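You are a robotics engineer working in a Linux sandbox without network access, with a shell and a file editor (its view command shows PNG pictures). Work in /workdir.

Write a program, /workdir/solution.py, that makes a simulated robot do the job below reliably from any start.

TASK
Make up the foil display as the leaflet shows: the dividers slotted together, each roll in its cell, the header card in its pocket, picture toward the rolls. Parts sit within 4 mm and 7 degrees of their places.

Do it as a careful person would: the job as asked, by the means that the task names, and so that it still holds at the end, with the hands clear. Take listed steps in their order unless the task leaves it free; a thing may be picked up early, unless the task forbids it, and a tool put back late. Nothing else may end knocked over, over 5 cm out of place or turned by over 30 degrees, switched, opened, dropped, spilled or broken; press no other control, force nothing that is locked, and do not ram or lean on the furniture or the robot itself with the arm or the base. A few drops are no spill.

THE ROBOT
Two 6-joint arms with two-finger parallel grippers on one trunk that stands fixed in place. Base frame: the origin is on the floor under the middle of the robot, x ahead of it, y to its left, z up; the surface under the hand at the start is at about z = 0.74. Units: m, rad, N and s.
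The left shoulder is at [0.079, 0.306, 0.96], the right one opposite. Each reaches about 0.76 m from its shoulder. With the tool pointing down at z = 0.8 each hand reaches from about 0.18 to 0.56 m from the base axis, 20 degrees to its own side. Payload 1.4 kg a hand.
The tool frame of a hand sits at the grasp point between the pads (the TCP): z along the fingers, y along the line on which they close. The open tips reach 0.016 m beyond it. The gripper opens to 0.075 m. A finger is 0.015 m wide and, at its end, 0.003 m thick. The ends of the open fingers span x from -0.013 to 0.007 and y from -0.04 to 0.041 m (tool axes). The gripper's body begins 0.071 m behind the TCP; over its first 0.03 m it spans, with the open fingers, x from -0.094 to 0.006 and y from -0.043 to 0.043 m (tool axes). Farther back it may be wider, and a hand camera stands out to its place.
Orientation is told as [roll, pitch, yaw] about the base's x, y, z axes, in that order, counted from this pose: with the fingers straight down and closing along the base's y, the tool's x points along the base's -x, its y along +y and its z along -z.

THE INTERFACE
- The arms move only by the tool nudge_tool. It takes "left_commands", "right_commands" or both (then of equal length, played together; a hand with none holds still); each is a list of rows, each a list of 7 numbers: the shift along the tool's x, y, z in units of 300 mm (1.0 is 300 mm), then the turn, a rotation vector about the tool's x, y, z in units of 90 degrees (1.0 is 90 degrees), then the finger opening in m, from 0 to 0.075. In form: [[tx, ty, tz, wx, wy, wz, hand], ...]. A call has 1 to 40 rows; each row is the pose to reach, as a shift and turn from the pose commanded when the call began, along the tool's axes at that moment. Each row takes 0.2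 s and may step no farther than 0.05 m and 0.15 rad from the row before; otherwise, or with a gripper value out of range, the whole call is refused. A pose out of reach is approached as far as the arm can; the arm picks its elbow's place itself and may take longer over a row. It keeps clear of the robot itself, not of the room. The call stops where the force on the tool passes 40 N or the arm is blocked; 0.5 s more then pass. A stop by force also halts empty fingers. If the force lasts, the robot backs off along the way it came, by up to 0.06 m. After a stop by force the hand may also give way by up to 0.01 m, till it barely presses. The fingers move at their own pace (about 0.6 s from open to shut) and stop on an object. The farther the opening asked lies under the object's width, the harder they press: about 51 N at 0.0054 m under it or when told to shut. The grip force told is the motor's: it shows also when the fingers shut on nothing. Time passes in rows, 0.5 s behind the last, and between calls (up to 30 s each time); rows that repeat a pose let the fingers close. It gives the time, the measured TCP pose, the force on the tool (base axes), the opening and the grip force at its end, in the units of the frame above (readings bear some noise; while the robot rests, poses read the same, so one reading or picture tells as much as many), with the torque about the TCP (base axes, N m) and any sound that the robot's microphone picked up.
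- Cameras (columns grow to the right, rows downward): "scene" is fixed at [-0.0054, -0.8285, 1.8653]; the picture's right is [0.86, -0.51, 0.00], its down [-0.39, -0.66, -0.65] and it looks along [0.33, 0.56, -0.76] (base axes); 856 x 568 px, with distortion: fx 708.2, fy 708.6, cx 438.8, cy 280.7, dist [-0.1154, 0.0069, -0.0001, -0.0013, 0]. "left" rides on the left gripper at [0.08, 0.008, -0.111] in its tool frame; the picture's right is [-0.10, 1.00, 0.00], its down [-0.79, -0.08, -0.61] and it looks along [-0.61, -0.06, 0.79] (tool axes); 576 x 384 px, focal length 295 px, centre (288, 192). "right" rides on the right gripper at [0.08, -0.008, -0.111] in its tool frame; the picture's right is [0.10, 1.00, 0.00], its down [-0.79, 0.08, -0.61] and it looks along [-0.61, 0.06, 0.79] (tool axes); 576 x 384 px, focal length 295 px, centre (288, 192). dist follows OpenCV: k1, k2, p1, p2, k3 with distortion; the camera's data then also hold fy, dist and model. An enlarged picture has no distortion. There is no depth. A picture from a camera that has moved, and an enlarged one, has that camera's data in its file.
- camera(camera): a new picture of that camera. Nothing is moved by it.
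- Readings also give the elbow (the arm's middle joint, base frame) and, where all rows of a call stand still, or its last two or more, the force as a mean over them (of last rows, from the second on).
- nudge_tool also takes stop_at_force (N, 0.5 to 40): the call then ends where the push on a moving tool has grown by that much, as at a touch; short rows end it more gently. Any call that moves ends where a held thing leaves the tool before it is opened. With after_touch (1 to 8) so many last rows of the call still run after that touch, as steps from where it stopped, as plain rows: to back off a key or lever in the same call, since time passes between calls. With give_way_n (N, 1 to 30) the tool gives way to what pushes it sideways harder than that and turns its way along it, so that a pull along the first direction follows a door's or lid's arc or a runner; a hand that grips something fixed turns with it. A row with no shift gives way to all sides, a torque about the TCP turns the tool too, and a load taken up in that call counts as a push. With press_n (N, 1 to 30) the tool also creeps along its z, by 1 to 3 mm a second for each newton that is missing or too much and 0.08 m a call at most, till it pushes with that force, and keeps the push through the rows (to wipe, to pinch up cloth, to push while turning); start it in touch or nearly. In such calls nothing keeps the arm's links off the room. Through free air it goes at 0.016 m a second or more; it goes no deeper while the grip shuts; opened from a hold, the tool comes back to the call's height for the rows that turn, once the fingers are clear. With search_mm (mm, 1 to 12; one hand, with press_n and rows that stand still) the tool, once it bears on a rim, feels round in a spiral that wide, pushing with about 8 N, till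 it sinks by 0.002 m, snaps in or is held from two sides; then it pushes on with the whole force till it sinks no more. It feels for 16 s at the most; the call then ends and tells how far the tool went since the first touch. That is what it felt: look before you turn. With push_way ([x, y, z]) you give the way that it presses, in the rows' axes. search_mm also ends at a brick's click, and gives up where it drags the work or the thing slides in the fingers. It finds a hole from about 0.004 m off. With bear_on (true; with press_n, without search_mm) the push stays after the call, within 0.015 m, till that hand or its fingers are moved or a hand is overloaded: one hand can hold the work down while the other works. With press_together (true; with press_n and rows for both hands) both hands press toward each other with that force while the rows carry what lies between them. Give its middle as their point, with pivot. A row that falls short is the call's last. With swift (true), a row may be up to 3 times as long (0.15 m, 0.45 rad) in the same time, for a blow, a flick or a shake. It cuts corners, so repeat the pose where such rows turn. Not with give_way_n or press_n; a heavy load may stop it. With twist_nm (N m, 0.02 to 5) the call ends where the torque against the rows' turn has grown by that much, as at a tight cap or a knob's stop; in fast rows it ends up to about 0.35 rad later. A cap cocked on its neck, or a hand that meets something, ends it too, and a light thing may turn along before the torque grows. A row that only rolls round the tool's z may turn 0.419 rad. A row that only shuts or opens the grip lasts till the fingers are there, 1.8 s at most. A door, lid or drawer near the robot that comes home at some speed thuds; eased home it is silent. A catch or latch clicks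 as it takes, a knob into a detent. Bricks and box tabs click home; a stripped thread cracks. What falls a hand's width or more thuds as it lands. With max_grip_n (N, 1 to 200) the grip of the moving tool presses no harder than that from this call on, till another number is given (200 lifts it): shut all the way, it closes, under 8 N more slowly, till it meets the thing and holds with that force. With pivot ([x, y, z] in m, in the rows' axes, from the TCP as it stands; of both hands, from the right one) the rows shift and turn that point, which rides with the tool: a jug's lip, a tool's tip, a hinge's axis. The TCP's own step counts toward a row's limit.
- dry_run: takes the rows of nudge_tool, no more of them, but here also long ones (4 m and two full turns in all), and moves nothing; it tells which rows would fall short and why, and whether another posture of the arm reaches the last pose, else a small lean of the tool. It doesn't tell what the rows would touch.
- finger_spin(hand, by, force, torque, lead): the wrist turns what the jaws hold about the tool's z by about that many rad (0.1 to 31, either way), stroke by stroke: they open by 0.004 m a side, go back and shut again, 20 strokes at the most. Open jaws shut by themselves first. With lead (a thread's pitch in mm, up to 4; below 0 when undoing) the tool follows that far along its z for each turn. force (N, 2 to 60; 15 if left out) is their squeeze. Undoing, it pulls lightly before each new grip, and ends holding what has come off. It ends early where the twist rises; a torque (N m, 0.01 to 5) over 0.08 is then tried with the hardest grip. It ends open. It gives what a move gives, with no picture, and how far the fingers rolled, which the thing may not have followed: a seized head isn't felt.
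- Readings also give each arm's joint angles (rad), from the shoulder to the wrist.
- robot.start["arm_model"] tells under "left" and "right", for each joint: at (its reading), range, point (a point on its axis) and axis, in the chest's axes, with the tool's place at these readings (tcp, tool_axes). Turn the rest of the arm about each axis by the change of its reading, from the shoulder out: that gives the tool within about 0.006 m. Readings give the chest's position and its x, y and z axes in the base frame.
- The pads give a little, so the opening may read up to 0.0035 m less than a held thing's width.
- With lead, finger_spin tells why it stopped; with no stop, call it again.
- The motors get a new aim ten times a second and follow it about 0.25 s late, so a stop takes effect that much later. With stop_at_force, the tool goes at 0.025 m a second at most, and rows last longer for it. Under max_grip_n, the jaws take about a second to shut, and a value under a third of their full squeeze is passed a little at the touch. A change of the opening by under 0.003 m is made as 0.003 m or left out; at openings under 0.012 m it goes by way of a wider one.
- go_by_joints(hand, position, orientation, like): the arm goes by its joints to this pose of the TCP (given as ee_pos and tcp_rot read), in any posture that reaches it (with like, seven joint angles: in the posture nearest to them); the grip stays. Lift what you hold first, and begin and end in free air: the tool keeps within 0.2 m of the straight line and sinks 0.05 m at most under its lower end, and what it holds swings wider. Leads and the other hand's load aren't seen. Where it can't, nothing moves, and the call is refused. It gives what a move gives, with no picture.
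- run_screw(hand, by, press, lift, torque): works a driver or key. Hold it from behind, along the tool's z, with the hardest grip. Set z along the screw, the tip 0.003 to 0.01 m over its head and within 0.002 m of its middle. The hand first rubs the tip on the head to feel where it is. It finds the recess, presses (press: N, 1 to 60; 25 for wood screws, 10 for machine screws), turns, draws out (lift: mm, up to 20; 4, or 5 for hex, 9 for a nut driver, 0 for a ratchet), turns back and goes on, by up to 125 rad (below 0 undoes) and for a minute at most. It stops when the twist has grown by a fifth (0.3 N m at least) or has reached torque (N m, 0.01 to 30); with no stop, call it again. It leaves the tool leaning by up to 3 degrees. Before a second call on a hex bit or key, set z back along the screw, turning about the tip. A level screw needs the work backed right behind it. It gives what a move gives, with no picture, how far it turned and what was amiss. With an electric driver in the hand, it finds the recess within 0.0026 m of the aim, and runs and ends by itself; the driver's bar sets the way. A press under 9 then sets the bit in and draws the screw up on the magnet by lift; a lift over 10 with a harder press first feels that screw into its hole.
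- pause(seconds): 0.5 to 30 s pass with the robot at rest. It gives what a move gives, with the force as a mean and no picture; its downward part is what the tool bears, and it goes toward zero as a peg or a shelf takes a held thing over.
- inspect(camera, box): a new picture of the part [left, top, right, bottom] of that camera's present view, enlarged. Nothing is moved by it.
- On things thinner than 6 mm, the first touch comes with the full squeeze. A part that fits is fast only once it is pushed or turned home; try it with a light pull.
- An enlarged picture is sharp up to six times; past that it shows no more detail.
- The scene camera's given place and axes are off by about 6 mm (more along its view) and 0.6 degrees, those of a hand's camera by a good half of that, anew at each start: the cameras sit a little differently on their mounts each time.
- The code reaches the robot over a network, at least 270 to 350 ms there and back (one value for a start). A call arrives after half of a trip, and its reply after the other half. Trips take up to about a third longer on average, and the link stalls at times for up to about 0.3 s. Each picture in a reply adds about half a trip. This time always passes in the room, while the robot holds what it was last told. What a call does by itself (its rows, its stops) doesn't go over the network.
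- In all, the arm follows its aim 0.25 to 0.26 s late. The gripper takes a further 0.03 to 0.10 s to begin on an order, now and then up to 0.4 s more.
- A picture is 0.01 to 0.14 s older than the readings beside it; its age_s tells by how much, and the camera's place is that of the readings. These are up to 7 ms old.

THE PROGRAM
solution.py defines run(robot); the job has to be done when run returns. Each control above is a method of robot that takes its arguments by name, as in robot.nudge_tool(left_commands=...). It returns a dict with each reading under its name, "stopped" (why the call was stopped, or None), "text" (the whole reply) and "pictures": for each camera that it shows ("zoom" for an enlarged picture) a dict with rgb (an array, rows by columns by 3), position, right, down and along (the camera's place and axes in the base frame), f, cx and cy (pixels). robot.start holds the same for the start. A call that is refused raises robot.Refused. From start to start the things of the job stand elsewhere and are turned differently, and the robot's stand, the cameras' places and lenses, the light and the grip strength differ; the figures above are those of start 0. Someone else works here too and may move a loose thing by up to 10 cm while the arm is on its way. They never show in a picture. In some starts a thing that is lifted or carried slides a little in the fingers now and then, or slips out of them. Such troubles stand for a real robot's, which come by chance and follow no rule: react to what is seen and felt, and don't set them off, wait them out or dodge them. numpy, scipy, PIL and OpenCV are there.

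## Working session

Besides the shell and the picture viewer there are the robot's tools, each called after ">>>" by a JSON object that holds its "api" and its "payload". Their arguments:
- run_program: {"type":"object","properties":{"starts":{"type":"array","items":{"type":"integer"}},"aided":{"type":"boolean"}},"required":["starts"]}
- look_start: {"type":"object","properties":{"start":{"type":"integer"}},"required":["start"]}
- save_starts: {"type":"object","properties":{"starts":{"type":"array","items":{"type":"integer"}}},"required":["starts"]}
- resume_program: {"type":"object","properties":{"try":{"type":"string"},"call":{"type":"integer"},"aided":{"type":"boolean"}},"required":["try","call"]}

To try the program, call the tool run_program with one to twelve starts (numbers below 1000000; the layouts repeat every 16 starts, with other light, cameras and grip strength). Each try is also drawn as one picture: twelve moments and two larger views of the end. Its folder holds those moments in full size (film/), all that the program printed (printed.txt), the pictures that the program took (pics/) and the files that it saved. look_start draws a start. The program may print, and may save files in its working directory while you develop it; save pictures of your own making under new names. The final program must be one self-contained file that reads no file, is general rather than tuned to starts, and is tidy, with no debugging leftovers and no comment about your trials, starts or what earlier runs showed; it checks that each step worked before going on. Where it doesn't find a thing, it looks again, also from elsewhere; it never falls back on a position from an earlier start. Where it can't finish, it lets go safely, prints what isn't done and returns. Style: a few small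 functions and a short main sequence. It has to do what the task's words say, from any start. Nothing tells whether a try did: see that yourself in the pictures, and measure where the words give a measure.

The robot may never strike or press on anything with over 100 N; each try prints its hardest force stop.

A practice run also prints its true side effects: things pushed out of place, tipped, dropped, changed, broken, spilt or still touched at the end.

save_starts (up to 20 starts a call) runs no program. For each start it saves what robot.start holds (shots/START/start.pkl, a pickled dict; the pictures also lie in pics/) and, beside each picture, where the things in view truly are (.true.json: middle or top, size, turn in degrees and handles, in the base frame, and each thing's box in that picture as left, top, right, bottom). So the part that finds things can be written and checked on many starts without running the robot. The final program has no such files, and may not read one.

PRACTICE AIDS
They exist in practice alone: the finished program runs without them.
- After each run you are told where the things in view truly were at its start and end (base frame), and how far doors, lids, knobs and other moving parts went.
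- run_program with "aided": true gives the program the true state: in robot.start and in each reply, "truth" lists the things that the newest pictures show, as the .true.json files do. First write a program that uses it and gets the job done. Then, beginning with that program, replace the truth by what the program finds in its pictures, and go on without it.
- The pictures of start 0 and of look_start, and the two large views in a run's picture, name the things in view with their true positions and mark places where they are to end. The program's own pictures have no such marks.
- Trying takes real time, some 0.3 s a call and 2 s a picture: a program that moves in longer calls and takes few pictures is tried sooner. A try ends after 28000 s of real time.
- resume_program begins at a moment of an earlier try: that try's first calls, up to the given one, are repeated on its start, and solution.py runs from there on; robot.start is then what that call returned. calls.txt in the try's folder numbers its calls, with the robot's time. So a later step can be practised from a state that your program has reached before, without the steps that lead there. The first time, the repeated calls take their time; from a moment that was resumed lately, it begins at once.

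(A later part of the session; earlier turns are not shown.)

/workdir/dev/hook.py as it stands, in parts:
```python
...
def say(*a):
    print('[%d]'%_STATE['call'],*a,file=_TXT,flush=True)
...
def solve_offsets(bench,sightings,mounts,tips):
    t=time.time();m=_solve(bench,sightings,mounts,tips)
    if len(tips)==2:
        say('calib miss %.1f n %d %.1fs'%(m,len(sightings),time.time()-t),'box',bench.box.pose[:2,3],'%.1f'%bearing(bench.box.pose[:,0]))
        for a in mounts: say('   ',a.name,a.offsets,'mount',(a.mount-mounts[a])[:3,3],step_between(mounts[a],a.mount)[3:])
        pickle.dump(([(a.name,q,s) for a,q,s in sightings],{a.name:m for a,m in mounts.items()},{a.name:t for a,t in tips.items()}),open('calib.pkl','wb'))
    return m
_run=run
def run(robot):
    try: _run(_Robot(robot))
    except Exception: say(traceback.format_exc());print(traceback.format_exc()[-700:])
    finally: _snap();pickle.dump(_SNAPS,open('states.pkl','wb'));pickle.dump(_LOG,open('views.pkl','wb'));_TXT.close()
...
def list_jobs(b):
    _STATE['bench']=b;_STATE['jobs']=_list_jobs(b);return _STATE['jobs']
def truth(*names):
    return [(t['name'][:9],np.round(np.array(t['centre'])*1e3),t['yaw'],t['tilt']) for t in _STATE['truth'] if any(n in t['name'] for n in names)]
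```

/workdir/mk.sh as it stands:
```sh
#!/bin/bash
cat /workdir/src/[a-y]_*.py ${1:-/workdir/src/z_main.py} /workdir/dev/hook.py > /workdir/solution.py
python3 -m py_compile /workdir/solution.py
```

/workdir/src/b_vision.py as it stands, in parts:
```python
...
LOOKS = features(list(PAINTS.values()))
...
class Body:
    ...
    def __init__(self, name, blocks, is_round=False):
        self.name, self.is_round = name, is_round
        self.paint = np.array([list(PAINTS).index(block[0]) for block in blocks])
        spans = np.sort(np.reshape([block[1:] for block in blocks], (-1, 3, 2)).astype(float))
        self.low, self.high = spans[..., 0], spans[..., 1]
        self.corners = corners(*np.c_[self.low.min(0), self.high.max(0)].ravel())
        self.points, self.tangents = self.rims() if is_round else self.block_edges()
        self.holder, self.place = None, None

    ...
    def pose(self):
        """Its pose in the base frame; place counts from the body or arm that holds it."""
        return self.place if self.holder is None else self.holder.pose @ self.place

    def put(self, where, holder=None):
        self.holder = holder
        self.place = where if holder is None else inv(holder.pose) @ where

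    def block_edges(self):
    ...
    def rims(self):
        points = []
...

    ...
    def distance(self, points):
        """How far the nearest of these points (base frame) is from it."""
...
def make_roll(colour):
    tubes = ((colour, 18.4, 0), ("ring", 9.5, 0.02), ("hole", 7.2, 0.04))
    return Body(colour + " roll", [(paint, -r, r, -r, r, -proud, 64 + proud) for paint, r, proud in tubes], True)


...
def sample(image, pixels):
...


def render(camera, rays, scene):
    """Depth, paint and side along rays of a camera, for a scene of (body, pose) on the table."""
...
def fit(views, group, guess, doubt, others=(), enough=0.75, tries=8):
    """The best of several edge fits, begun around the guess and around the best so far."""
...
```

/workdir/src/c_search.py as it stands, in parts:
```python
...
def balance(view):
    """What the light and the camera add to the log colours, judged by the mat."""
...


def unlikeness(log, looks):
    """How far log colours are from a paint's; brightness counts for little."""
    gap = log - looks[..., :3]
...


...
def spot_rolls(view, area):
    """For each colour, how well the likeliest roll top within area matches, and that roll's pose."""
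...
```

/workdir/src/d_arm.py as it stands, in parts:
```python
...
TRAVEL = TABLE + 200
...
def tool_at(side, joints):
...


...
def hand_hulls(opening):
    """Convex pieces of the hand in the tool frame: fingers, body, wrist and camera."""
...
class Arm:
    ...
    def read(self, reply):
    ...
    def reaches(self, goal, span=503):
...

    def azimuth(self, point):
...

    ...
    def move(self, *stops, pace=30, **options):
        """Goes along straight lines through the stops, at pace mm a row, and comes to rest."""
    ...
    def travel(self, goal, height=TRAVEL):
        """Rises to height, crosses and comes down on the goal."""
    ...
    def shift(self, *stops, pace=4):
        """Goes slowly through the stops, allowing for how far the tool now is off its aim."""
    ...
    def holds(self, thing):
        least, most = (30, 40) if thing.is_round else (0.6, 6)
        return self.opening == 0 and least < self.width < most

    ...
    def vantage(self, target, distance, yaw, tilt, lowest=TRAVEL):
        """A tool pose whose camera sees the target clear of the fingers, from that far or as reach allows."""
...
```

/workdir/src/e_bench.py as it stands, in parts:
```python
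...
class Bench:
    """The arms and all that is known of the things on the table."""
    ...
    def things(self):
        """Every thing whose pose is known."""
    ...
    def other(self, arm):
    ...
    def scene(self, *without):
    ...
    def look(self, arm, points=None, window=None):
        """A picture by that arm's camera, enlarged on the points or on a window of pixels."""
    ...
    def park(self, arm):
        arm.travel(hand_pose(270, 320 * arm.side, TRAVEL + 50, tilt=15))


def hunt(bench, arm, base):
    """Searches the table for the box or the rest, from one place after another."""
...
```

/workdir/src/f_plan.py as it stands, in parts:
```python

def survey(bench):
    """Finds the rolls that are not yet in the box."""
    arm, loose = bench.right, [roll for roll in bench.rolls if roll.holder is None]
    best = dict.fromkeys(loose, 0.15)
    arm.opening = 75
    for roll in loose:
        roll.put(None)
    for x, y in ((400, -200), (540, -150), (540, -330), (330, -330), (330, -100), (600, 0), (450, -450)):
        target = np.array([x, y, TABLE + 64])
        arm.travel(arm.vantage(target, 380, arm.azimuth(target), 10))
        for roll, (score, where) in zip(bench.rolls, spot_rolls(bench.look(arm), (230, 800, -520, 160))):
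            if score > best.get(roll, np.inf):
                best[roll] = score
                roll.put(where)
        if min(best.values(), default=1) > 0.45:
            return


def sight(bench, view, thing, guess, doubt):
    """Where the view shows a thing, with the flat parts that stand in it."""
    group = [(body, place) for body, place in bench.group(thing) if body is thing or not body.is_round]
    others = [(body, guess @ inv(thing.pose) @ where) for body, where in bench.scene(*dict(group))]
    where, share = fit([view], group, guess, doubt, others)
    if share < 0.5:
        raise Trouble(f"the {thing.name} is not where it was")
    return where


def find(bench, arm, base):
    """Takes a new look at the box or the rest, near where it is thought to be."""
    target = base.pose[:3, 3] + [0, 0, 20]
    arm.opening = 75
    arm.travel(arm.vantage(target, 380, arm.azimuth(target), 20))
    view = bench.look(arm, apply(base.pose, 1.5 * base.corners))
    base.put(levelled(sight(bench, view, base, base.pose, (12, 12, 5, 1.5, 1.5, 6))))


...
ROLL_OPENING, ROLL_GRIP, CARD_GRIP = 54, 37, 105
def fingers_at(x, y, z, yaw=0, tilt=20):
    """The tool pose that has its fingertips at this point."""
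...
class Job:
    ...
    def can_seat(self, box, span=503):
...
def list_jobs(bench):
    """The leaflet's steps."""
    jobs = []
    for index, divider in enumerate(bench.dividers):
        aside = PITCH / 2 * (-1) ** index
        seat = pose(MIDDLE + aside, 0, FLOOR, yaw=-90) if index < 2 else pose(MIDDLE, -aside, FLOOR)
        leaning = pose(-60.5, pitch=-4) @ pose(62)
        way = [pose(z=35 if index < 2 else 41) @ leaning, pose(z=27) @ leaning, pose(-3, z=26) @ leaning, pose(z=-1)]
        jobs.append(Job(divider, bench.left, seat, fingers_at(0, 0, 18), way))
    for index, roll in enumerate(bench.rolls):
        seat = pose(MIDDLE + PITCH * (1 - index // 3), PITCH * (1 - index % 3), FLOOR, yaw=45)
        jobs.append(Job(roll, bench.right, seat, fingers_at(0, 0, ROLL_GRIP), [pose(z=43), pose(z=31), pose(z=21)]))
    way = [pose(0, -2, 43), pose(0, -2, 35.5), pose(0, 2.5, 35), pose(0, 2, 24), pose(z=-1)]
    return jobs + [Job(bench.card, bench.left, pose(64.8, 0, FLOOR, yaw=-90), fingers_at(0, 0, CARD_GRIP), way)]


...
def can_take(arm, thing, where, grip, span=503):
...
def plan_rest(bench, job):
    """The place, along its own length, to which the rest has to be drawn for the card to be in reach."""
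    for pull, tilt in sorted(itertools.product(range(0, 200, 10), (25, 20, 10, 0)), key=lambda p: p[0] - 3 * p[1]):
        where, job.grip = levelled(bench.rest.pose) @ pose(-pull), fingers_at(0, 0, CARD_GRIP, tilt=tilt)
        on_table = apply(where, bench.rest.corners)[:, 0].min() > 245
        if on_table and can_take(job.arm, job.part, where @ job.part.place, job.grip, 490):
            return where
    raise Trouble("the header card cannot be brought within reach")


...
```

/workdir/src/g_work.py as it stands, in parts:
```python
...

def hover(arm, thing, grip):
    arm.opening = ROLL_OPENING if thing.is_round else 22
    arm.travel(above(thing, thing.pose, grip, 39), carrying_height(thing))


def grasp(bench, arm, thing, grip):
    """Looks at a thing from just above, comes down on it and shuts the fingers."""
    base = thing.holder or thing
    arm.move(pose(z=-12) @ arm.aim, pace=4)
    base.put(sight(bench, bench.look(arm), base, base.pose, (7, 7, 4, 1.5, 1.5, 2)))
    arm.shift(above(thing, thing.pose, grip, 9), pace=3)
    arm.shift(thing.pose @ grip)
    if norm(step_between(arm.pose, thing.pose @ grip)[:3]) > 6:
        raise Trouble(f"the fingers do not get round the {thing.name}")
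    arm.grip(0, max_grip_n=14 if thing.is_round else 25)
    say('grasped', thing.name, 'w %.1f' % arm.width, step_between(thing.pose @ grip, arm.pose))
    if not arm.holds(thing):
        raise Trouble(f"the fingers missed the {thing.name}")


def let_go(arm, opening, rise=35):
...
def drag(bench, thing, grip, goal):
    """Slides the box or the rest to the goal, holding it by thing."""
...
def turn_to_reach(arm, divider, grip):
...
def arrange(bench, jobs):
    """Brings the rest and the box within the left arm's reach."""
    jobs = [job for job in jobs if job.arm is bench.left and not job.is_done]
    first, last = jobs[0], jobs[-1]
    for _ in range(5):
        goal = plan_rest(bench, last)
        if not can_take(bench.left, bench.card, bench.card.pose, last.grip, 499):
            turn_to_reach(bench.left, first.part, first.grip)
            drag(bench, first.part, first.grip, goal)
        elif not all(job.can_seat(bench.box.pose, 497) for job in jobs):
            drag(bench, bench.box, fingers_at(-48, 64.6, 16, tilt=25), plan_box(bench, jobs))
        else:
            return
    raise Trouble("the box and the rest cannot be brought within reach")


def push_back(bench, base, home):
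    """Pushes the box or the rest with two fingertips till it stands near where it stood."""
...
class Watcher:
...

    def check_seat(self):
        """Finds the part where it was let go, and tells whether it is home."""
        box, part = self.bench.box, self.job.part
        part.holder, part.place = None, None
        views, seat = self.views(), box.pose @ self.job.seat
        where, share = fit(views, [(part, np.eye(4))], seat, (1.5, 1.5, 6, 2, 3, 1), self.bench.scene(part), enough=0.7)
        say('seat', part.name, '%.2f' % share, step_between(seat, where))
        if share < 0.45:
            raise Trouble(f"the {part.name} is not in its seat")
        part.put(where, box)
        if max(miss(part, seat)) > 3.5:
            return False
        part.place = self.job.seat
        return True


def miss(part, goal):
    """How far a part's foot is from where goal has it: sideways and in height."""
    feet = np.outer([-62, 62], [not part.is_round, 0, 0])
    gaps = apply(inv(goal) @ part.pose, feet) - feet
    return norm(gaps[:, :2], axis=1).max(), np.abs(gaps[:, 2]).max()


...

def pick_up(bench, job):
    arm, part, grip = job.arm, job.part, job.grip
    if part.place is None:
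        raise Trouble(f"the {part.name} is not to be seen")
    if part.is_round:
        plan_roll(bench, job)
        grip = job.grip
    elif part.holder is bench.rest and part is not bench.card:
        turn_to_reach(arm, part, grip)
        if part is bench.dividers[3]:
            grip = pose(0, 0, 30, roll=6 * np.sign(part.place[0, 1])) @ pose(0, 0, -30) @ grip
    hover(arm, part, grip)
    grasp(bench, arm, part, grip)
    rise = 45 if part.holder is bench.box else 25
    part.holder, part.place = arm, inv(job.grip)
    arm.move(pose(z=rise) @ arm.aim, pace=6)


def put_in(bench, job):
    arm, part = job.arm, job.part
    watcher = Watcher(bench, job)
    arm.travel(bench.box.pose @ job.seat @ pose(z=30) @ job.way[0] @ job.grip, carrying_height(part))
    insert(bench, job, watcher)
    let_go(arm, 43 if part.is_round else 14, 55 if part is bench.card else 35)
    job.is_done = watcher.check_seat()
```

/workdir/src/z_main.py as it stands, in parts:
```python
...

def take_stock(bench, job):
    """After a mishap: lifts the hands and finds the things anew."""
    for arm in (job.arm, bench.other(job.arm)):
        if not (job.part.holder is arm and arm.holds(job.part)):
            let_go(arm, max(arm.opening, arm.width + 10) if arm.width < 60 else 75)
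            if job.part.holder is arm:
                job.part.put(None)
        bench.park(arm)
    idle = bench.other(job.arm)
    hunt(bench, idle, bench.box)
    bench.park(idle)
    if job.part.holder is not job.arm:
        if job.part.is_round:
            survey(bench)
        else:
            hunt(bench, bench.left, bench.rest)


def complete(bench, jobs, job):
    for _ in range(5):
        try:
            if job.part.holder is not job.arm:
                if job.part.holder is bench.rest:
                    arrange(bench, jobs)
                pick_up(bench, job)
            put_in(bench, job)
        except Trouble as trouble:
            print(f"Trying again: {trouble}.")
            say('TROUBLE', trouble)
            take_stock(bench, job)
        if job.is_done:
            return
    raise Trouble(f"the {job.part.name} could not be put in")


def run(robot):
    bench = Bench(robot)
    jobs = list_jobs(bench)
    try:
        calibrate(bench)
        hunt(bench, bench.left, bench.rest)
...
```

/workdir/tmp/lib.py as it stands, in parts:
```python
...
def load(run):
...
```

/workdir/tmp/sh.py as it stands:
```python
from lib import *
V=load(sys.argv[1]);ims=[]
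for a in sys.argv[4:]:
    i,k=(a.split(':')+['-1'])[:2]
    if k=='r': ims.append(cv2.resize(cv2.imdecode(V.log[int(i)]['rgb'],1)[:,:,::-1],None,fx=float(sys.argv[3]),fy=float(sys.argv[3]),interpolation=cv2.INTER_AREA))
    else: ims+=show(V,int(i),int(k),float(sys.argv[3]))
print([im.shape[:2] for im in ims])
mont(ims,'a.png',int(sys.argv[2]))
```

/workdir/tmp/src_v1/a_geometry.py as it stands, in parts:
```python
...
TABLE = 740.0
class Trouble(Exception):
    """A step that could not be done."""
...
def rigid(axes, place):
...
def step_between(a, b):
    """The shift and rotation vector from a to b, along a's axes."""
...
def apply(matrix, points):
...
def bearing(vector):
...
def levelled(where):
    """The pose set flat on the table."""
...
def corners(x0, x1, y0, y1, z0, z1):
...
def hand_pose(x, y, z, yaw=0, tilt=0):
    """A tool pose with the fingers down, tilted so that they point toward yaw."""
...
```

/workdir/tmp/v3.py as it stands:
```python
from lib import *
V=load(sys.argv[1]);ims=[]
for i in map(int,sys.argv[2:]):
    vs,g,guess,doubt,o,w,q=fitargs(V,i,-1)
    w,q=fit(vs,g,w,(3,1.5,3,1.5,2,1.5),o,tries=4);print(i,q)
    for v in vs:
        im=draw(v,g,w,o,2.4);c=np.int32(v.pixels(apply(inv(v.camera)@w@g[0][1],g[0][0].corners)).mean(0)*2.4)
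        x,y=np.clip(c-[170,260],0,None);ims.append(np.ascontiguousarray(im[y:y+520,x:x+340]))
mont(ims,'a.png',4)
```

View /workdir/tmp/a.png

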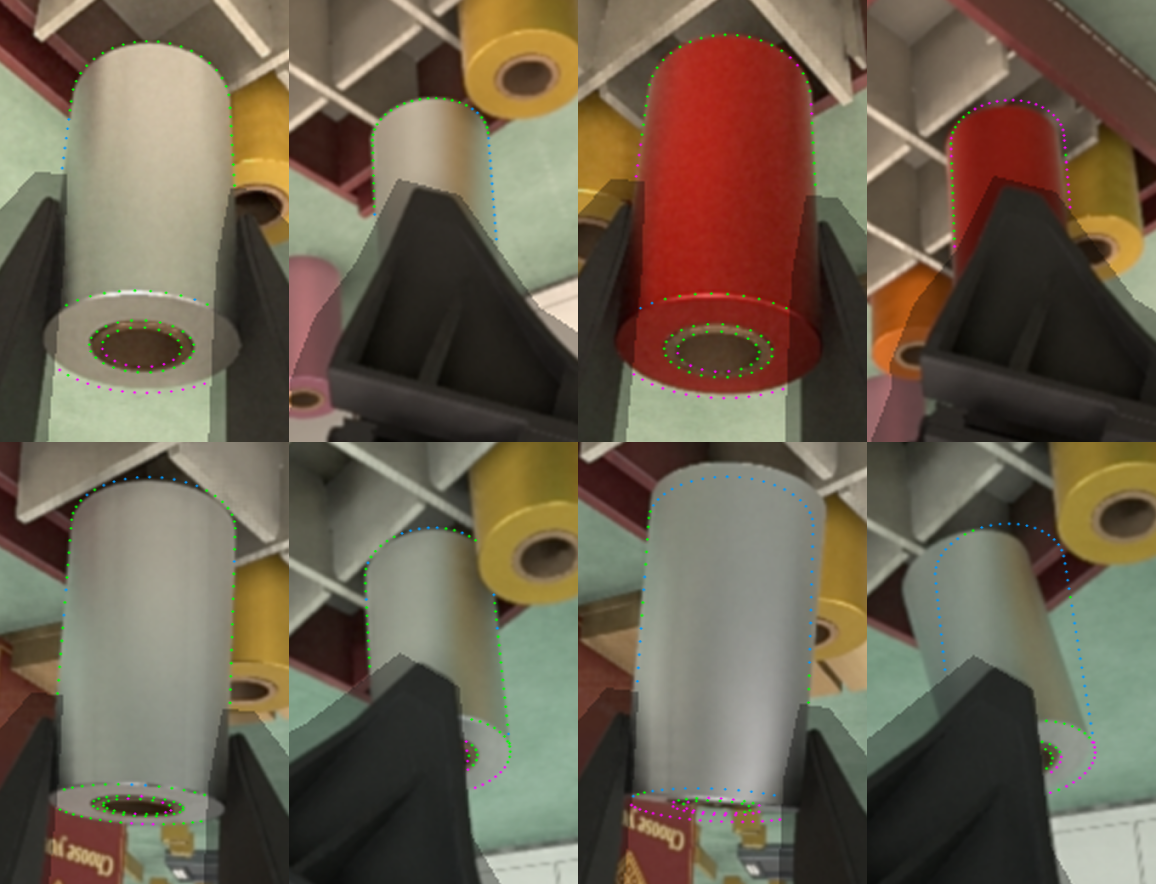

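```bash
cd /workdir && python3 - <<'EOF'
def sub(f,a,b):
    s=open(f).read(); assert a in s,(f,a); open(f,'w').write(s.replace(a,b,1))
sub('src/b_vision.py','-proud, 64 + proud)','0.4 - proud, 63.6 + proud)')
sub('src/b_vision.py','''        self.points, self.tangents = self.rims() if is_round else self.block_edges()
''','''        self.middle = self.corners.mean(0)
        self.points, self.tangents = self.rims() if is_round else self.block_edges()
''')
s=open('src/c_search.py').read().replace("\n\n\n\n","\n\n\n")
s+='''

def stray_colour(view, part, scene):
    """For each pixel, how much more it looks like the part than like what is known to be there."""
    pixels = np.stack(np.meshgrid(np.arange(1.5, 576, 4), np.arange(1.5, 384, 4)), -1)
    known = np.array([render(view.camera, rays, scene)[1] for rays in view.rays(pixels)])
    gaps = unlikeness(sample(view.features, pixels)[:, :, None, None, :3] - balance(view), LOOKS).min(3)
    rival = gaps[..., 0]
    for paint in np.unique(known):
        near = cv2.dilate(np.uint8(known == paint), np.ones((5, 5))) > 0
        rival = np.where(near, np.minimum(rival, gaps[..., paint]), rival)
    own = gaps[..., part.paint[:1] if part.is_round else part.paint].min(2)
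    lead = np.clip((np.minimum(rival, 0.6) - own) / 0.12, -1.0 * (known == 0), 1)
    return cv2.resize(np.float32(lead), (576, 384)) * view.free


def stray_spots(view, colour):
    """The places on the table, best first, where a patch of stray colour shows."""
    rays = view.rays(np.stack(np.meshgrid(np.arange(576), np.arange(384)), -1)) @ view.camera[:3, :3].T
    spots = view.camera[:3, 3] + rays * (TABLE + 25 - view.camera[2, 3]) / np.minimum(rays[..., 2:], -0.1)
    on_table = (np.abs(spots[..., :2] - [490, -40]) < [260, 480]).all(2)
    patch = np.maximum(colour, 0)
    score = (cv2.blur(patch, (21, 21)) - 1.2 * cv2.blur(patch, (121, 121))) * on_table
    for _ in range(2):
        best = spots.reshape(-1, 3)[score.argmax()]
        if score.max() > 0.25:
            yield best
        score = score * (norm(spots - best, axis=2) > 80)


def stray_poses(views, colours, part, spot):
    """Poses near the spot at which the part's bulk is covered by stray colour in all of the views."""
    random = np.random.default_rng(0)
    bulk = random.uniform(part.corners[0], part.corners[-1], (200, 3)) - part.middle
    bulk = bulk[norm(bulk[:, :2], axis=1) < part.high[0, 0]] if part.is_round else bulk
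    places, turns = spot + random.normal(0, 22, (4000, 3)), Rotation.random(4000, random_state=0)
    for spread in 12 * 0.75 ** np.arange(9):
        points = bulk @ turns.as_matrix().transpose(0, 2, 1) + places[:, None]
        score = sum(sample(colour, view.pixels(apply(inv(view.camera), points))).mean(1)
                    for view, colour in zip(views, colours)) + 0.1 * np.minimum(points[..., 2].min(1) - TABLE + 2, 0)
        best = np.argsort(-score)[:60]
        poses = [rigid(turns[index].as_matrix(), places[index]) @ pose(*-part.middle) for index in best[::15]]
        places = places[best.repeat(25)] + random.normal(0, spread, (1500, 3))
        turns = Rotation.from_rotvec(random.normal(0, 2 * spread, (1500, 3)), degrees=True) * turns[best.repeat(25)]
    return poses
'''
open('src/c_search.py','w').write(s)

s=open('src/f_plan.py').read()
a=s.index('def survey');b=s.index('def sight')
s=s[:a]+'''def look_around(bench, near):
    """Views of the table from one place after another, the nearest first."""
    places = ((400, -200), (540, -150), (540, -330), (330, -330), (330, -80), (580, 0), (450, -450), (380, 130), (500, 270))
    for x, y in sorted(places, key=lambda place: norm(np.subtract(place, near))):
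        yield view_of(bench, np.array([x, y, TABLE + 64]), 380)


def view_of(bench, target, distance, turn=0):
    """A view of the target by the hand on whose side it lies."""
    arm = bench.left if target[1] > 40 else bench.right
    bench.park(bench.other(arm))
    arm.opening = 75
    arm.travel(arm.vantage(target, distance, arm.azimuth(target) + turn, 10 + abs(turn) / 3))
    return bench.look(arm)


def survey(bench):
    """Finds the rolls that stand on the table."""
    best = {roll: 0.15 for roll in bench.rolls if roll.holder is None}
    for roll in best:
        roll.put(None)
    for view in itertools.islice(look_around(bench, (430, -220)), 7):
        for roll, (score, where) in zip(bench.rolls, spot_rolls(view, (230, 800, -520, 160))):
            if score > best.get(roll, np.inf):
                best[roll] = score
                roll.put(where)
        if min(best.values(), default=1) > 0.45:
            return


def seek(bench, part, near):
    """Finds a part however it lies: first by its colour, then by its edges as seen from two sides."""
    part.put(None)
    tried = []
    for view in look_around(bench, near):
        for spot in stray_spots(view, stray_colour(view, part, bench.scene())):
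            if all(norm(spot - old) > 50 for old in tried):
                tried.append(spot)
                views = [view_of(bench, spot, 300, turn) for turn in (-40, 40)]
                colours = [stray_colour(view, part, bench.scene()) for view in views]
                where, share = max((fit(views, [(part, pose(*-part.middle))], guess @ pose(*part.middle),
                                        (5, 5, 5, 8, 8, 8), bench.scene(), tries=4)
                                    for guess in stray_poses(views, colours, part, spot)), key=lambda result: result[1])
                say('seek', part.name, spot, '%.2f' % share, where[:3, 3], where[:3, 2] * 10, truth(part.name.split()[0]))
                if share > 0.5:
                    return part.put(where @ pose(*-part.middle))


'''+s[b:]
s=s.replace('''    base.put(levelled(sight(bench, view, base, base.pose, (12, 12, 5, 1.5, 1.5, 6))))
''','''    where = sight(bench, view, base, base.pose, (12, 12, 5, 1.5, 1.5, 6))
    base.put(levelled(where))
    view.camera = base.pose @ inv(where) @ view.camera
    return view
''')
s=s.replace("fingers_at(0, 0, CARD_GRIP), way)]","fingers_at(0, 0, CARD_GRIP, tilt=25), way)]").replace(".min() > 245",".min() > 225")
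a=s.index('HAND = ')
s=s[:a]+'''def hand_points(opening):
    return np.vstack([np.linspace(a, b, 7) for hull in hand_hulls(opening) for a, b in itertools.combinations(hull, 2)])


def room_for(points, things):
    """How far, up to 10 mm, the points stay from the things and the table."""
    near = [thing for thing in things if norm(thing.pose[:2, 3] - points[:, :2].mean(0)) < 280]
    return min([thing.distance(points) for thing in near] + [points[:, 2].min() - TABLE, 10])


def plan_roll(bench, job):
    """Sets the job's grip, and turns the round roll's frame, so that the hand has reach and room."""
    roll, arm, box, hand = job.part, job.arm, levelled(bench.box.pose), hand_points(ROLL_OPENING)
    others, options = [thing for thing in bench.things() if thing is not roll], []
    for tilt in range(20, 56, 5):
        job.grip = fingers_at(0, 0, ROLL_GRIP, tilt=tilt)
        at_seat = apply(box @ job.seat @ job.way[-1] @ job.grip, hand)
        room = room_for(at_seat, [thing for thing in others if thing.is_round and thing.holder is None])
        for turn in range(-70, 71, 10) if job.can_seat(box, 495) else ():
            where = pose(*roll.pose[:2, 3], TABLE, arm.azimuth(roll.pose[:, 3]) + turn)
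            if can_take(arm, roll, where, job.grip, 497):
                merit = min(room, room_for(apply(where @ job.grip, hand), others)) - 0.25 * tilt - 0.04 * abs(turn)
                options.append((merit, job.grip, where))
    if not options:
        raise Trouble(f"the {roll.name} is out of reach")
    _, job.grip, where = max(options, key=lambda option: option[0])
    roll.put(where)


def plan_rescue(bench, roll):
    """The arm, opening and grip with which to take a fallen roll, and the tilt at which it then stands, if any."""
    middle, axis = apply(roll.pose, roll.middle), roll.pose[:3, 2] * np.sign(roll.pose[2, 2])
    others, options = [thing for thing in bench.things() if thing is not roll], []
    for arm, turn, tilt, along in itertools.product((bench.right, bench.left), range(-112, 113, 4),
                                                    (-35, -15, 0, 15, 30, 50), (0, 18)):
        tool = hand_pose(*middle + along * axis, arm.azimuth(middle) + turn, tilt) @ pose(z=-11)
        x, y, z = axis @ tool[:3, :3]
        opening = ROLL_OPENING if abs(y) < 0.036 else 75 if abs(y) > 0.995 and not along else None
        if opening and can_take(arm, roll, roll.pose, inv(roll.pose) @ tool, 500):
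            upright = (bearing([z, x]) + 90) % 180 - 90
            upright = upright if opening < 75 and -44 < upright < 59 else None
            room = min(room_for(apply(tool, hand_points(opening)), others), 6)
            merit = room + 4 * (upright is not None) - 0.15 * along - 0.01 * abs(turn) - 5 * abs(y) * (opening < 75)
            options.append((merit, arm, opening, inv(roll.pose) @ tool, upright))
    if not options:
        raise Trouble(f"the {roll.name} lies out of reach")
    return max(options, key=lambda option: option[0])[1:]


def plan_set_down(bench, arm, roll, grip, upright):
    """The tool pose that sets a held roll on the nearest roomy spot, upright or else lying."""
    others, hand = [thing for thing in bench.things() if thing is not roll], hand_points(75)
    tilt = upright
    if upright is None:
        tilt = (bearing(inv(grip)[[2, 0], 2]) % 180 - 90) * (abs(grip[2, 1]) < 0.5)
    options = []
    for x, y, turn in itertools.product(range(310, 500, 30), range(-400, 121, 30), range(-100, 101, 25)):
        tool = hand_pose(x, y, 0, arm.azimuth([x, y]) + turn, tilt)
        tool[2, 3] = TABLE + 2 - apply(tool @ inv(grip), roll.points)[:, 2].min()
        if all(arm.reaches(pose(z=lift) @ tool, 495) for lift in (0, 80)):
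            gap = min(min(thing.distance(tool[None, :3, 3]) for thing in others), 75 if upright is not None else 130)
            options.append((gap - 0.1 * norm((tool - roll.pose)[:2, 3]) - 0.05 * abs(turn), tool))
    for _, tool in sorted(options, key=lambda option: -option[0]):
        if room_for(apply(tool, hand), others) > 3:
            return tool
    raise Trouble(f"there is no room to stand the {roll.name} up")
'''
open('src/f_plan.py','w').write(s)

f='src/g_work.py'
sub(f,'''def hover(arm, thing, grip):
    arm.opening = ROLL_OPENING if thing.is_round else 22
''','''def hover(arm, thing, grip, opening):
    arm.opening = opening
''')
sub(f,"max_grip_n=14 if thing.is_round else 25","max_grip_n=30")
sub(f,"    hover(arm, thing, grip)\n","    hover(arm, thing, grip, 22)\n")
sub(f,"    hover(arm, part, grip)\n","    hover(arm, part, grip, ROLL_OPENING if part.is_round else 22)\n")
sub(f,'''        goal = plan_rest(bench, last)
        if not can_take(bench.left, bench.card, bench.card.pose, last.grip, 499):
            turn_to_reach(bench.left, first.part, first.grip)
            drag(bench, first.part, first.grip, goal)
        elif not all(job.can_seat(bench.box.pose, 497) for job in jobs):
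''','''        if not can_take(bench.left, bench.card, levelled(bench.rest.pose) @ bench.card.place, last.grip, span):
            goal = plan_rest(bench, last)
            if norm((goal - bench.rest.pose)[:2, 3]) > 5:
                turn_to_reach(bench.left, first.part, first.grip)
                drag(bench, first.part, first.grip, goal)
        elif not all(job.can_seat(levelled(bench.box.pose), span) for job in jobs):
''')
sub(f,"    first, last = jobs[0], jobs[-1]\n","    first, last, span = jobs[0], jobs[-1], 497 if len(jobs) == 5 else 506\n")
s=open(f).read()
a=s.index('    def check_seat');b=s.index('def miss(')
s=s[:a].rstrip()+'''


def check_seat(bench, job, views):
    """Marks the job as done if the views show its part at home."""
    part, seat = job.part, bench.box.pose @ job.seat
    where, share = fit(views, [(part, np.eye(4))], seat, (1.5, 1.5, 6, 2, 3, 1), bench.scene(part), enough=0.7)
    say('seat', part.name, '%.2f' % share, step_between(seat, where))
    if share > 0.5:
        part.put(where, bench.box)
        job.is_done = max(miss(part, seat)) < 3.5
    if job.is_done:
        part.place = job.seat


'''+s[b:]
s=s.replace('''    job.is_done = watcher.check_seat()
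''','''    part.put(None)
    check_seat(bench, job, watcher.views())
''')
s=s.replace('''def pick_up(''','''def stand_up(bench, roll):
    """Takes a fallen roll and stands it on the table, or lays it where that can be done next."""
    arm, opening, grip, upright = plan_rescue(bench, roll)
    goal = plan_set_down(bench, arm, roll, grip, upright)
    say('rescue', arm.name, opening, upright, (roll.pose @ grip)[:3, 3], 'to', goal[:3, 3])
    bench.park(bench.other(arm))
    hover(arm, roll, grip, opening)
    grasp(bench, arm, roll, grip)
    roll.put(None)
    arm.move(pose(z=40) @ arm.aim, pace=6)
    arm.travel(pose(z=40) @ goal, TABLE + 160)
    arm.shift(pose(z=15) @ goal)
    arm.shift(goal, pace=3)
    let_go(arm, opening, 70)
    roll.put(goal @ inv(grip))


def stands(roll):
    return abs(roll.pose[2, 2]) > 0.97 and apply(roll.pose, roll.middle)[2] < TABLE + 40


def pick_up(''')
s=s.replace('''    if part.is_round:
        plan_roll(bench, job)
''','''    if part.is_round:
        for _ in range(2):
            if not stands(part):
                stand_up(bench, part)
        plan_roll(bench, job)
''')
open(f,'w').write(s)
sub('src/d_arm.py','''        least, most = (30, 40) if thing.is_round else (0.6, 6)
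''','''        least, most = (30, 67) if thing.is_round else (0.6, 6)
''')
sub('src/e_bench.py','''        arm.travel(hand_pose(270, 320 * arm.side, TRAVEL + 50, tilt=15))
''','''        home = hand_pose(270, 320 * arm.side, TRAVEL + 50, tilt=15)
        if norm(step_between(arm.pose, home)) > 20:
            arm.travel(home)
''')
s=open('src/z_main.py').read()
a=s.index('def take_stock');b=s.index('def run(')
s=s[:a]+'''def take_stock(bench, job):
    """After a mishap: lifts the hands and finds the things anew."""
    part, near = job.part, job.arm.pose[:2, 3]
    if part.holder is job.arm and not job.arm.holds(part):
        part.put(None)
    for arm in (job.arm, bench.other(job.arm)):
        if part.holder is not arm:
            let_go(arm, min(arm.width + 10, 75) if arm.opening == 0 else arm.opening)
        bench.park(arm)
    idle = bench.other(job.arm)
    hunt(bench, idle, bench.box)
    if part.holder is job.arm:
        return
    if part.holder is not bench.rest:
        check_seat(bench, job, [find(bench, idle, bench.box)])
    if not part.is_round:
        bench.park(idle)
        hunt(bench, bench.left, bench.rest)
    elif not job.is_done:
        part.put(None)
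        survey(bench)
    if part.holder is None:
        seek(bench, part, near)


def complete(bench, jobs, job):
    for attempt in range(8):
        try:
            if attempt:
                take_stock(bench, job)
            if job.part.holder is bench.rest:
                arrange(bench, jobs)
            if not job.is_done:
                if job.part.holder is not job.arm:
                    pick_up(bench, job)
                put_in(bench, job)
        except Trouble as trouble:
            print(f"Trying again: {trouble}.")
            say('TROUBLE', trouble)
        if job.is_done:
            return
    raise Trouble(f"the {job.part.name} could not be put in")


'''+s[b:]
open('src/z_main.py','w').write(s)
EOF
cat >> dev/hook.py <<'EOF'
def restore_old(robot,run,done):
    st=dict(robot.start);st['pictures']={n:robot.r.camera(camera=n)['pictures'][n] for n in('left','right')};robot.start=st
    b=Bench(robot);J=list_jobs(b);S,M,F=pickle.load(open(f'/workdir/runs/{run}/calib.pkl','rb'));A={'left':b.left,'right':b.right}
    S=[(A[n],q,s) for n,q,s in S];b.box.put(levelled(tool_at(S[0][0].side,S[0][1])@M[S[0][0].name]@S[0][2]))
    solve_offsets(b,S,{A[n]:m for n,m in M.items()},{A[n]:m for n,m in F.items()})
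    for j in J[:done]: j.is_done=True;j.part.holder,j.part.place=b.box,j.seat
    return b,J
EOF
cat > dev/x7.py <<'EOF'
def run(robot):
    b,J=restore_old(robot,'024_start8',10)
    b.box.put(pose(419,2,TABLE,3));b.rest.put(pose(373,237,TABLE,-4))
    R=b.right;R.opening=54
    R.grip(0,max_grip_n=30)
    try:
        R.move(pose(z=25)@R.aim,pace=6);R.travel(fingers_at(400,-110,TABLE+150,60,45),890);R.grip(54)
    except Trouble: pass
    take_stock(b,J[10])
    for job in J[10:]:
        say('JOB',job.part.name);complete(b,J,job)
    b.park(b.right)
    push_back(b,b.rest,pose(440,233,TABLE,-4));push_back(b,b.box,pose(500,-60,TABLE,-35))
    b.park(b.left);b.park(b.right)
EOF
./mk.sh dev/x7.py
```

```text
(no output)
```

>>> {"api": "resume_program", "payload": {"try": "024_start8", "call": 408, "aided": true}}

```text
start 8: the program ran to its end; ended at 840 s after 6 calls; force stops 0; side effects: none; picture: runs/029_start8/film.png
truly, at the start (base frame, m): display box middle [0.451, -0.009, 0.762], turned -104.0 degrees; slotted divider middle [0.281, 0.243, 0.766], turned -93.0 degrees; slotted divider middle [0.326, 0.24, 0.766], turned -93.0 degrees; slotted divider middle [0.371, 0.238, 0.766], turned -93.0 degrees; slotted divider middle [0.416, 0.235, 0.766], turned -93.0 degrees; header card middle [0.458, 0.232, 0.821], turned -93.0 degrees; gold foil roll middle [0.461, -0.341, 0.772], turned -80.0 degrees; silver foil roll middle [0.371, -0.135, 0.772], turned -93.0 degrees; orange foil roll middle [0.541, -0.222, 0.772], turned -111.0 degrees; red foil roll middle [0.34, -0.306, 0.772], turned -107.0 degrees; pink foil roll middle [0.548, -0.145, 0.772], turned -95.0 degrees; purple foil roll middle [0.473, -0.278, 0.772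], turned -90.0 degrees; blue foil roll middle [0.296, -0.196, 0.772], turned -102.0 degrees; green foil roll middle [0.539, -0.323, 0.772], turned -118.0 degrees; black foil roll middle [0.426, -0.164, 0.772], turned -85.0 degrees; slotted rest middle [0.371, 0.238, 0.749], turned -93.0 degrees
truly, at the end (base frame, m): display box middle [0.419, 0.002, 0.762], turned -87.0 degrees; slotted divider middle [0.436, 0.003, 0.764], turned -87.0 degrees; slotted divider middle [0.393, 0.001, 0.764], turned -87.0 degrees; slotted divider middle [0.416, -0.02, 0.764], turned 3.0 degrees; slotted divider middle [0.414, 0.023, 0.764], turned 3.0 degrees; header card middle [0.463, 0.232, 0.821], turned -94.0 degrees; gold foil roll middle [0.455, 0.046, 0.776], turned -68.0 degrees; silver foil roll middle [0.457, 0.003, 0.776], turned -65.0 degrees; orange foil roll middle [0.459, -0.041, 0.776], turned -73.0 degrees; red foil roll middle [0.41, 0.044, 0.776], turned -57.0 degrees; pink foil roll middle [0.414, 0.0, 0.776], turned -65.0 degrees; purple foil roll middle [0.415, -0.043, 0.776], turned -43.0 degrees; blue foil roll middle [0.363, -0.181, 0.758], turned -31.0 degrees; green foil roll middle [0.539, -0.323, 0.772], turned -118.0 degrees; black foil roll middle [0.426, -0.164, 0.772], turned -85.0 degrees; slotted rest middle [0.373, 0.237, 0.749], turned -94.0 degrees
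Traceback (most recent call last):
  File "solution.py", line 1302, in run
    try: _run(_Robot(robot))
         ~~~~^^^^^^^^^^^^^^^
  File "solution.py", line 1249, in run
    take_stock(b,J[10])
    ^^^^^^^^^^
NameError: name 'take_stock' is not defined
```

```bash
cd /workdir && python3 - <<'EOF'
s=open('src/z_main.py').read()
b=s.index('def run(')
open('src/h_job.py','w').write(s[:b].rstrip()+'\n');open('src/z_main.py','w').write('\n\n'+s[b:])
EOF
./mk.sh dev/x7.py; cat > tmp/ev.sh <<'EOF'
#!/bin/bash
grep -E "${2:-JOB|TROUBLE|seat|TEXT|seek|rescue|push|Error|mv }" /workdir/runs/$1/log.txt | cut -c1-${3:-170}
EOF
chmod +x tmp/ev.sh
```

```text
(no output)
```

>>> {"api": "resume_program", "payload": {"try": "024_start8", "call": 408, "aided": true}}

```text
start 8: the program ran to its end; ended at 1467 s after 269 calls; force stops 0; side effects: display header is still touched; picture: runs/030_start8/film.png
truly, at the start (base frame, m): display box middle [0.451, -0.009, 0.762], turned -104.0 degrees; slotted divider middle [0.281, 0.243, 0.766], turned -93.0 degrees; slotted divider middle [0.326, 0.24, 0.766], turned -93.0 degrees; slotted divider middle [0.371, 0.238, 0.766], turned -93.0 degrees; slotted divider middle [0.416, 0.235, 0.766], turned -93.0 degrees; header card middle [0.458, 0.232, 0.821], turned -93.0 degrees; gold foil roll middle [0.461, -0.341, 0.772], turned -80.0 degrees; silver foil roll middle [0.371, -0.135, 0.772], turned -93.0 degrees; orange foil roll middle [0.541, -0.222, 0.772], turned -111.0 degrees; red foil roll middle [0.34, -0.306, 0.772], turned -107.0 degrees; pink foil roll middle [0.548, -0.145, 0.772], turned -95.0 degrees; purple foil roll middle [0.473, -0.278, 0.772], turned -90.0 degrees; blue foil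 roll middle [0.296, -0.196, 0.772], turned -102.0 degrees; green foil roll middle [0.539, -0.323, 0.772], turned -118.0 degrees; black foil roll middle [0.426, -0.164, 0.772], turned -85.0 degrees; slotted rest middle [0.371, 0.238, 0.749], turned -93.0 degrees
truly, at the end (base frame, m): display box middle [0.419, 0.001, 0.762], turned -87.0 degrees; slotted divider middle [0.436, 0.001, 0.764], turned -87.0 degrees; slotted divider middle [0.394, 0.001, 0.764], turned -86.0 degrees; slotted divider middle [0.416, -0.02, 0.764], turned 0.0 degrees; slotted divider middle [0.414, 0.022, 0.764], turned 2.0 degrees; header card middle [0.477, 0.003, 0.859], turned -87.0 degrees; gold foil roll middle [0.455, 0.045, 0.776], turned -72.0 degrees; silver foil roll middle [0.457, 0.001, 0.776], turned -72.0 degrees; orange foil roll middle [0.458, -0.041, 0.776], turned -72.0 degrees; red foil roll middle [0.412, 0.044, 0.776], turned -57.0 degrees; pink foil roll middle [0.415, 0.001, 0.776], turned -61.0 degrees; purple foil roll middle [0.418, -0.042, 0.776], turned -45.0 degrees; blue foil roll middle [0.371, 0.041, 0.776], turned -161.0 degrees; green foil roll middle [0.373, 0.0, 0.776], turned -67.0 degrees; black foil roll middle [0.374, -0.045, 0.776], turned -55.0 degrees; leaflet middle [0.728, -0.068, 0.873], turned -100.0 degrees
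Trying again: the black roll is not in the hand.
Trying again: the box is not where it was.
Trying again: the box is not where it was.
Trying again: the box is not where it was.
Trying again: the box is not where it was.
Trying again: the box is not where it was.
Trying again: the box is not where it was.
Trying again: the box is not where it was.
Trying again: the box is not where it was.
Traceback (most recent call last):
  File "solution.py", line 1348, in run
    try: _run(_Robot(robot))
         ~~~~^^^^^^^^^^^^^^^
  File "solution.py", line 1297, in run
    say('JOB',job.part.name);complete(b,J,job)
                             ~~~~~~~~^^^^^^^^^
  File "solution.py", line 1286, in complete
    raise Trouble(f"the {job.part.name} could not be put in")
<run_path>.Trouble: the header card could not be put in
```

```bash
cd /workdir && tmp/ev.sh 030_start8 | head -40; grep -n "black roll\|header" runs/030_start8/log.txt | cut -c1-150 | head -30; grep -B3 "TROUBLE the box" runs/030_start8/log.txt | head -12 | cut -c1-140
```

```text
[4] TEXT None ['heard: thud']
[14] seat blue roll 0.07 [ 0.   0.  -0.1 -0.2  0.3  0. ]
[35] seek blue roll [ 365.6 -160.4  765. ] 0.87 [ 359.  -174.6  758.6] [5.1 8.6 0.1] [('blue foil', array([ 362., -181.,  758.]), -31.0, 90)]
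[35] JOB blue roll
[35] rescue right 54 -40.74799156871003 [ 354.7 -181.8  765.7] to [ 340.  -220.   782.1]
[84] seat blue roll 0.82 [ 0.5 -0.6 -0.4  0.7 -0.2  0. ]
[84] JOB green roll
[111] seat green roll 0.90 [-0.4  0.1  0.3 -0.2  0.  -0. ]
[111] JOB black roll
[140] TROUBLE the black roll is not in the hand
[172] seat black roll 0.63 [-0.1  0.2  0.4 -0.4 -1.1 -0. ]
[172] JOB header card
[187] TROUBLE the box is not where it was
[201] TROUBLE the box is not where it was
[212] TROUBLE the box is not where it was
[223] TROUBLE the box is not where it was
[234] TROUBLE the box is not where it was
[245] TROUBLE the box is not where it was
[256] TROUBLE the box is not where it was
[267] TROUBLE the box is not where it was
    say('JOB',job.part.name);complete(b,J,job)
83:[111] JOB black roll
84:[114] fit black roll [41] q 0.99 moved [ 2.7  1.5 -1.2 -0.   0.2 -0. ] 0.0s
85:[117] grasped black roll w 35.0 [-1.7 -1.1  0.9  0.2 -0.1  0.4]
89:[124] fit black roll [42, 43] q 0.71 moved [ 2.1  0.1 -2.3 -0.2 -0.2  0. ] 0.1s
93:[127] fit black roll [44, 45] q 0.60 moved [-0.5  0.3  1.  -0.1 -0.1  0. ] 0.1s
94:[127] fit black roll [44, 45] q 0.57 moved [-0.9  0.4  1.2 -0.2 -0.2  0.1] 1.1s
95:[127] steer black roll 1.5 0.3 [ 1.5  0.1  0.3  0.5 -0.5  0.1] grip [-1.1  0.8  0.6  0.4 -0.4  0. ]
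98:[130] fit black roll [46, 47] q 0.64 moved [ 0.9 -0.3 -1.   0.1  0.1 -0. ] 0.1s
99:[130] fit black roll [46, 47] q 0.55 moved [ 1.3 -0.3 -1.7  0.2 -0.3 -0. ] 1.0s
100:[130] steer black roll 2.9 2.1 [ 0.3  2.9  2.1  0.3 -0.2  0.6] grip [-2.6  0.3  1.9  0.2 -0.7  0. ]
103:[133] fit black roll [48, 49] q 0.58 moved [-0.1 -0.  -0.   0.   0.2 -0. ] 0.1s
104:[133] fit black roll [48, 49] q 0.61 moved [-0.2 -0.   0.2  0.1  0.4 -0. ] 1.0s
105:[133] steer black roll 2.4 0.1 [0.3 2.3 0.1 0.1 0.1 0.6] grip [-2.7  0.2  1.8  0.1 -0.4  0. ]
108:[136] fit black roll [50, 51] q 0.55 moved [ 0.2  0.  -0.2  0.  -0.3 -0. ] 0.1s
109:[136] fit black roll [50, 51] q 0.56 moved [ 0.2  0.  -0.2  0.  -0.4 -0. ] 1.1s
110:[136] steer black roll 0.9 0.3 [-0.5  0.7 -0.3  0.1 -0.3  0.3] grip [-2.6  0.2  1.9  0.1 -0.8  0. ]
115:[140] fit black roll [52, 53] q 0.45 moved [ 1.2 -0.   0.9  0.  -0.5 -0. ] 0.1s
116:[140] fit black roll [52, 53] q 0.44 moved [ 0.6  0.   1.5 -0.1 -1.   0. ] 1.1s
117:[140] TROUBLE the black roll is not in the hand
124:[152] fit black roll [55, 56] q 0.62 moved [ 0.8 -0.   1.4  0.1 -0.5 -0. ] 0.1s
125:[152] fit black roll [55, 56] q 0.71 moved [ 0.   0.1  2.7  0.   0.4 -0. ] 1.0s
129:[155] fit black roll [57, 58] q 0.57 moved [ 0.5 -0.1 -1.  -0.1 -0.6  0.1] 0.1s
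130:[155] fit black roll [57, 58] q 0.58 moved [ 0.7 -0.1 -1.3 -0.2 -1.1  0.1] 1.2s
131:[155] steer black roll 1.7 0.7 [-1.2  1.2 -0.7  0.6 -0.5  0.5] grip [-2.2  0.4  0.4  0.3 -1.5  0. ]
134:[158] fit black roll [59, 60] q 0.58 moved [ 0.   0.   0.   0.2  0.2 -0.1] 0.1s
135:[158] fit black roll [59, 60] q 0.57 moved [-0.1  0.   0.2  0.2  0.4 -0.1] 1.1s
136:[158] steer black roll 3.1 2.7 [ 2.   2.4  2.7  0.4 -0.1  0.7] grip [-2.5  0.2  0.2  0.1 -1.   0. ]
139:[161] fit black roll [61, 62] q 0.54 moved [-0.   0.   0.1 -0.1  0.   0. ] 0.1s
140:[161] fit black roll [61, 62] q 0.55 moved [ 0.  -0.  -0.  -0.2 -0.3  0.1] 1.2s
141:[161] steer black roll 1.4 0.4 [ 0.5  1.3  0.4  0.2 -0.5  0.7] grip [-2.2  0.4  0.3  0.2 -1.3  0. ]
[185] fit header card [70, 71] q 0.67 moved [ 2.5  1.7  2.6  1.  -0.6  0.4] 1.8s
[186] lead [-4.  -3.9 -2.7 -1.2  0.5 -0.1]
[187] fit box [72] q 0.37 moved [-1.  -1.2  0.  -0.2  0.  -0.2] 0.7s
[187] TROUBLE the box is not where it was
--
[199] fit header card [74, 75] q 0.65 moved [-2.1  0.1 -0.1  0.1  3.5 -0.2] 0.2s
[200] lead [-2.3 -7.7 -3.3 -0.9  0.9 -0.3]
[201] fit box [76] q 0.48 moved [-1.7 -1.4 -0.7 -0.1 -0.5 -0.2] 0.6s
[201] TROUBLE the box is not where it was
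--
[207] fit box [77] q 0.39 moved [ 6.3 -6.  -0.2 -0.9 -0.5 -0.8] 2.0s
[211] lead [-1.1 -7.4 -4.7 -1.1  0.8 -0.7]
```

```bash
cd /workdir/tmp && python3 sh.py 030_start8 3 0.78 70:-1 72:0 46:-1 77:0
```

```text
[(300, 449), (300, 449), (300, 449), (300, 449), (300, 449), (300, 449)]
```

View /workdir/tmp/a.png

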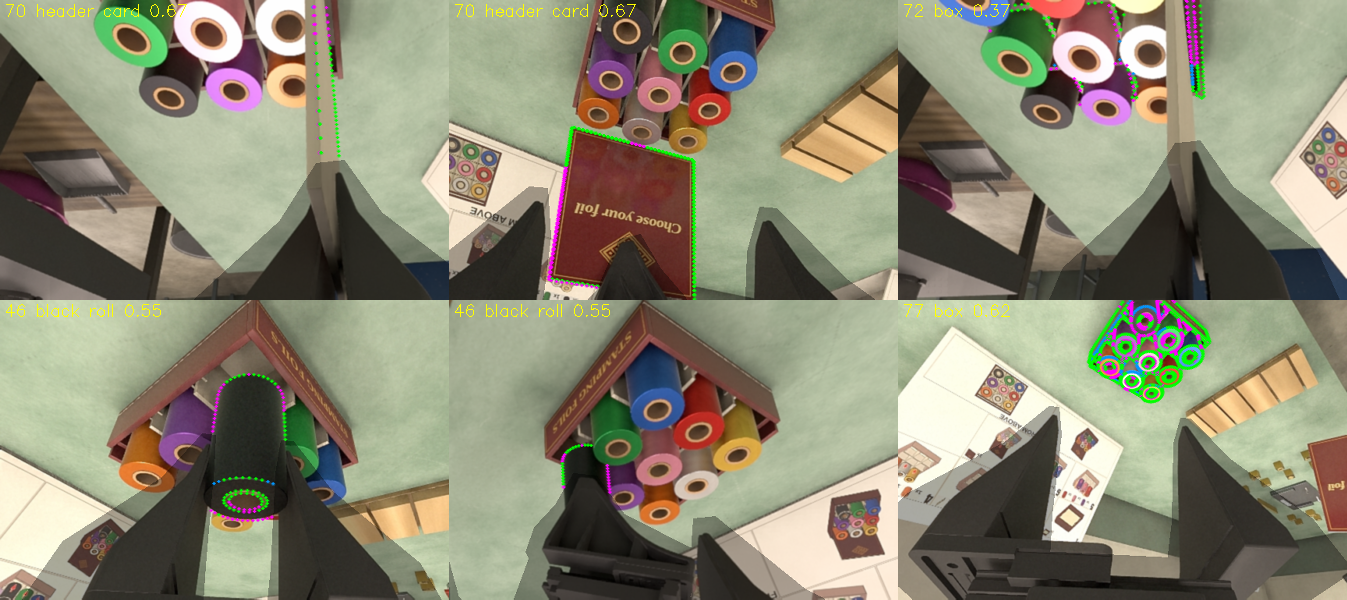

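```bash
cd /workdir/tmp && python3 v3.py 030_start8 46 52
```

```text
46 0.5325877362128808
52 0.4333700440528634
```

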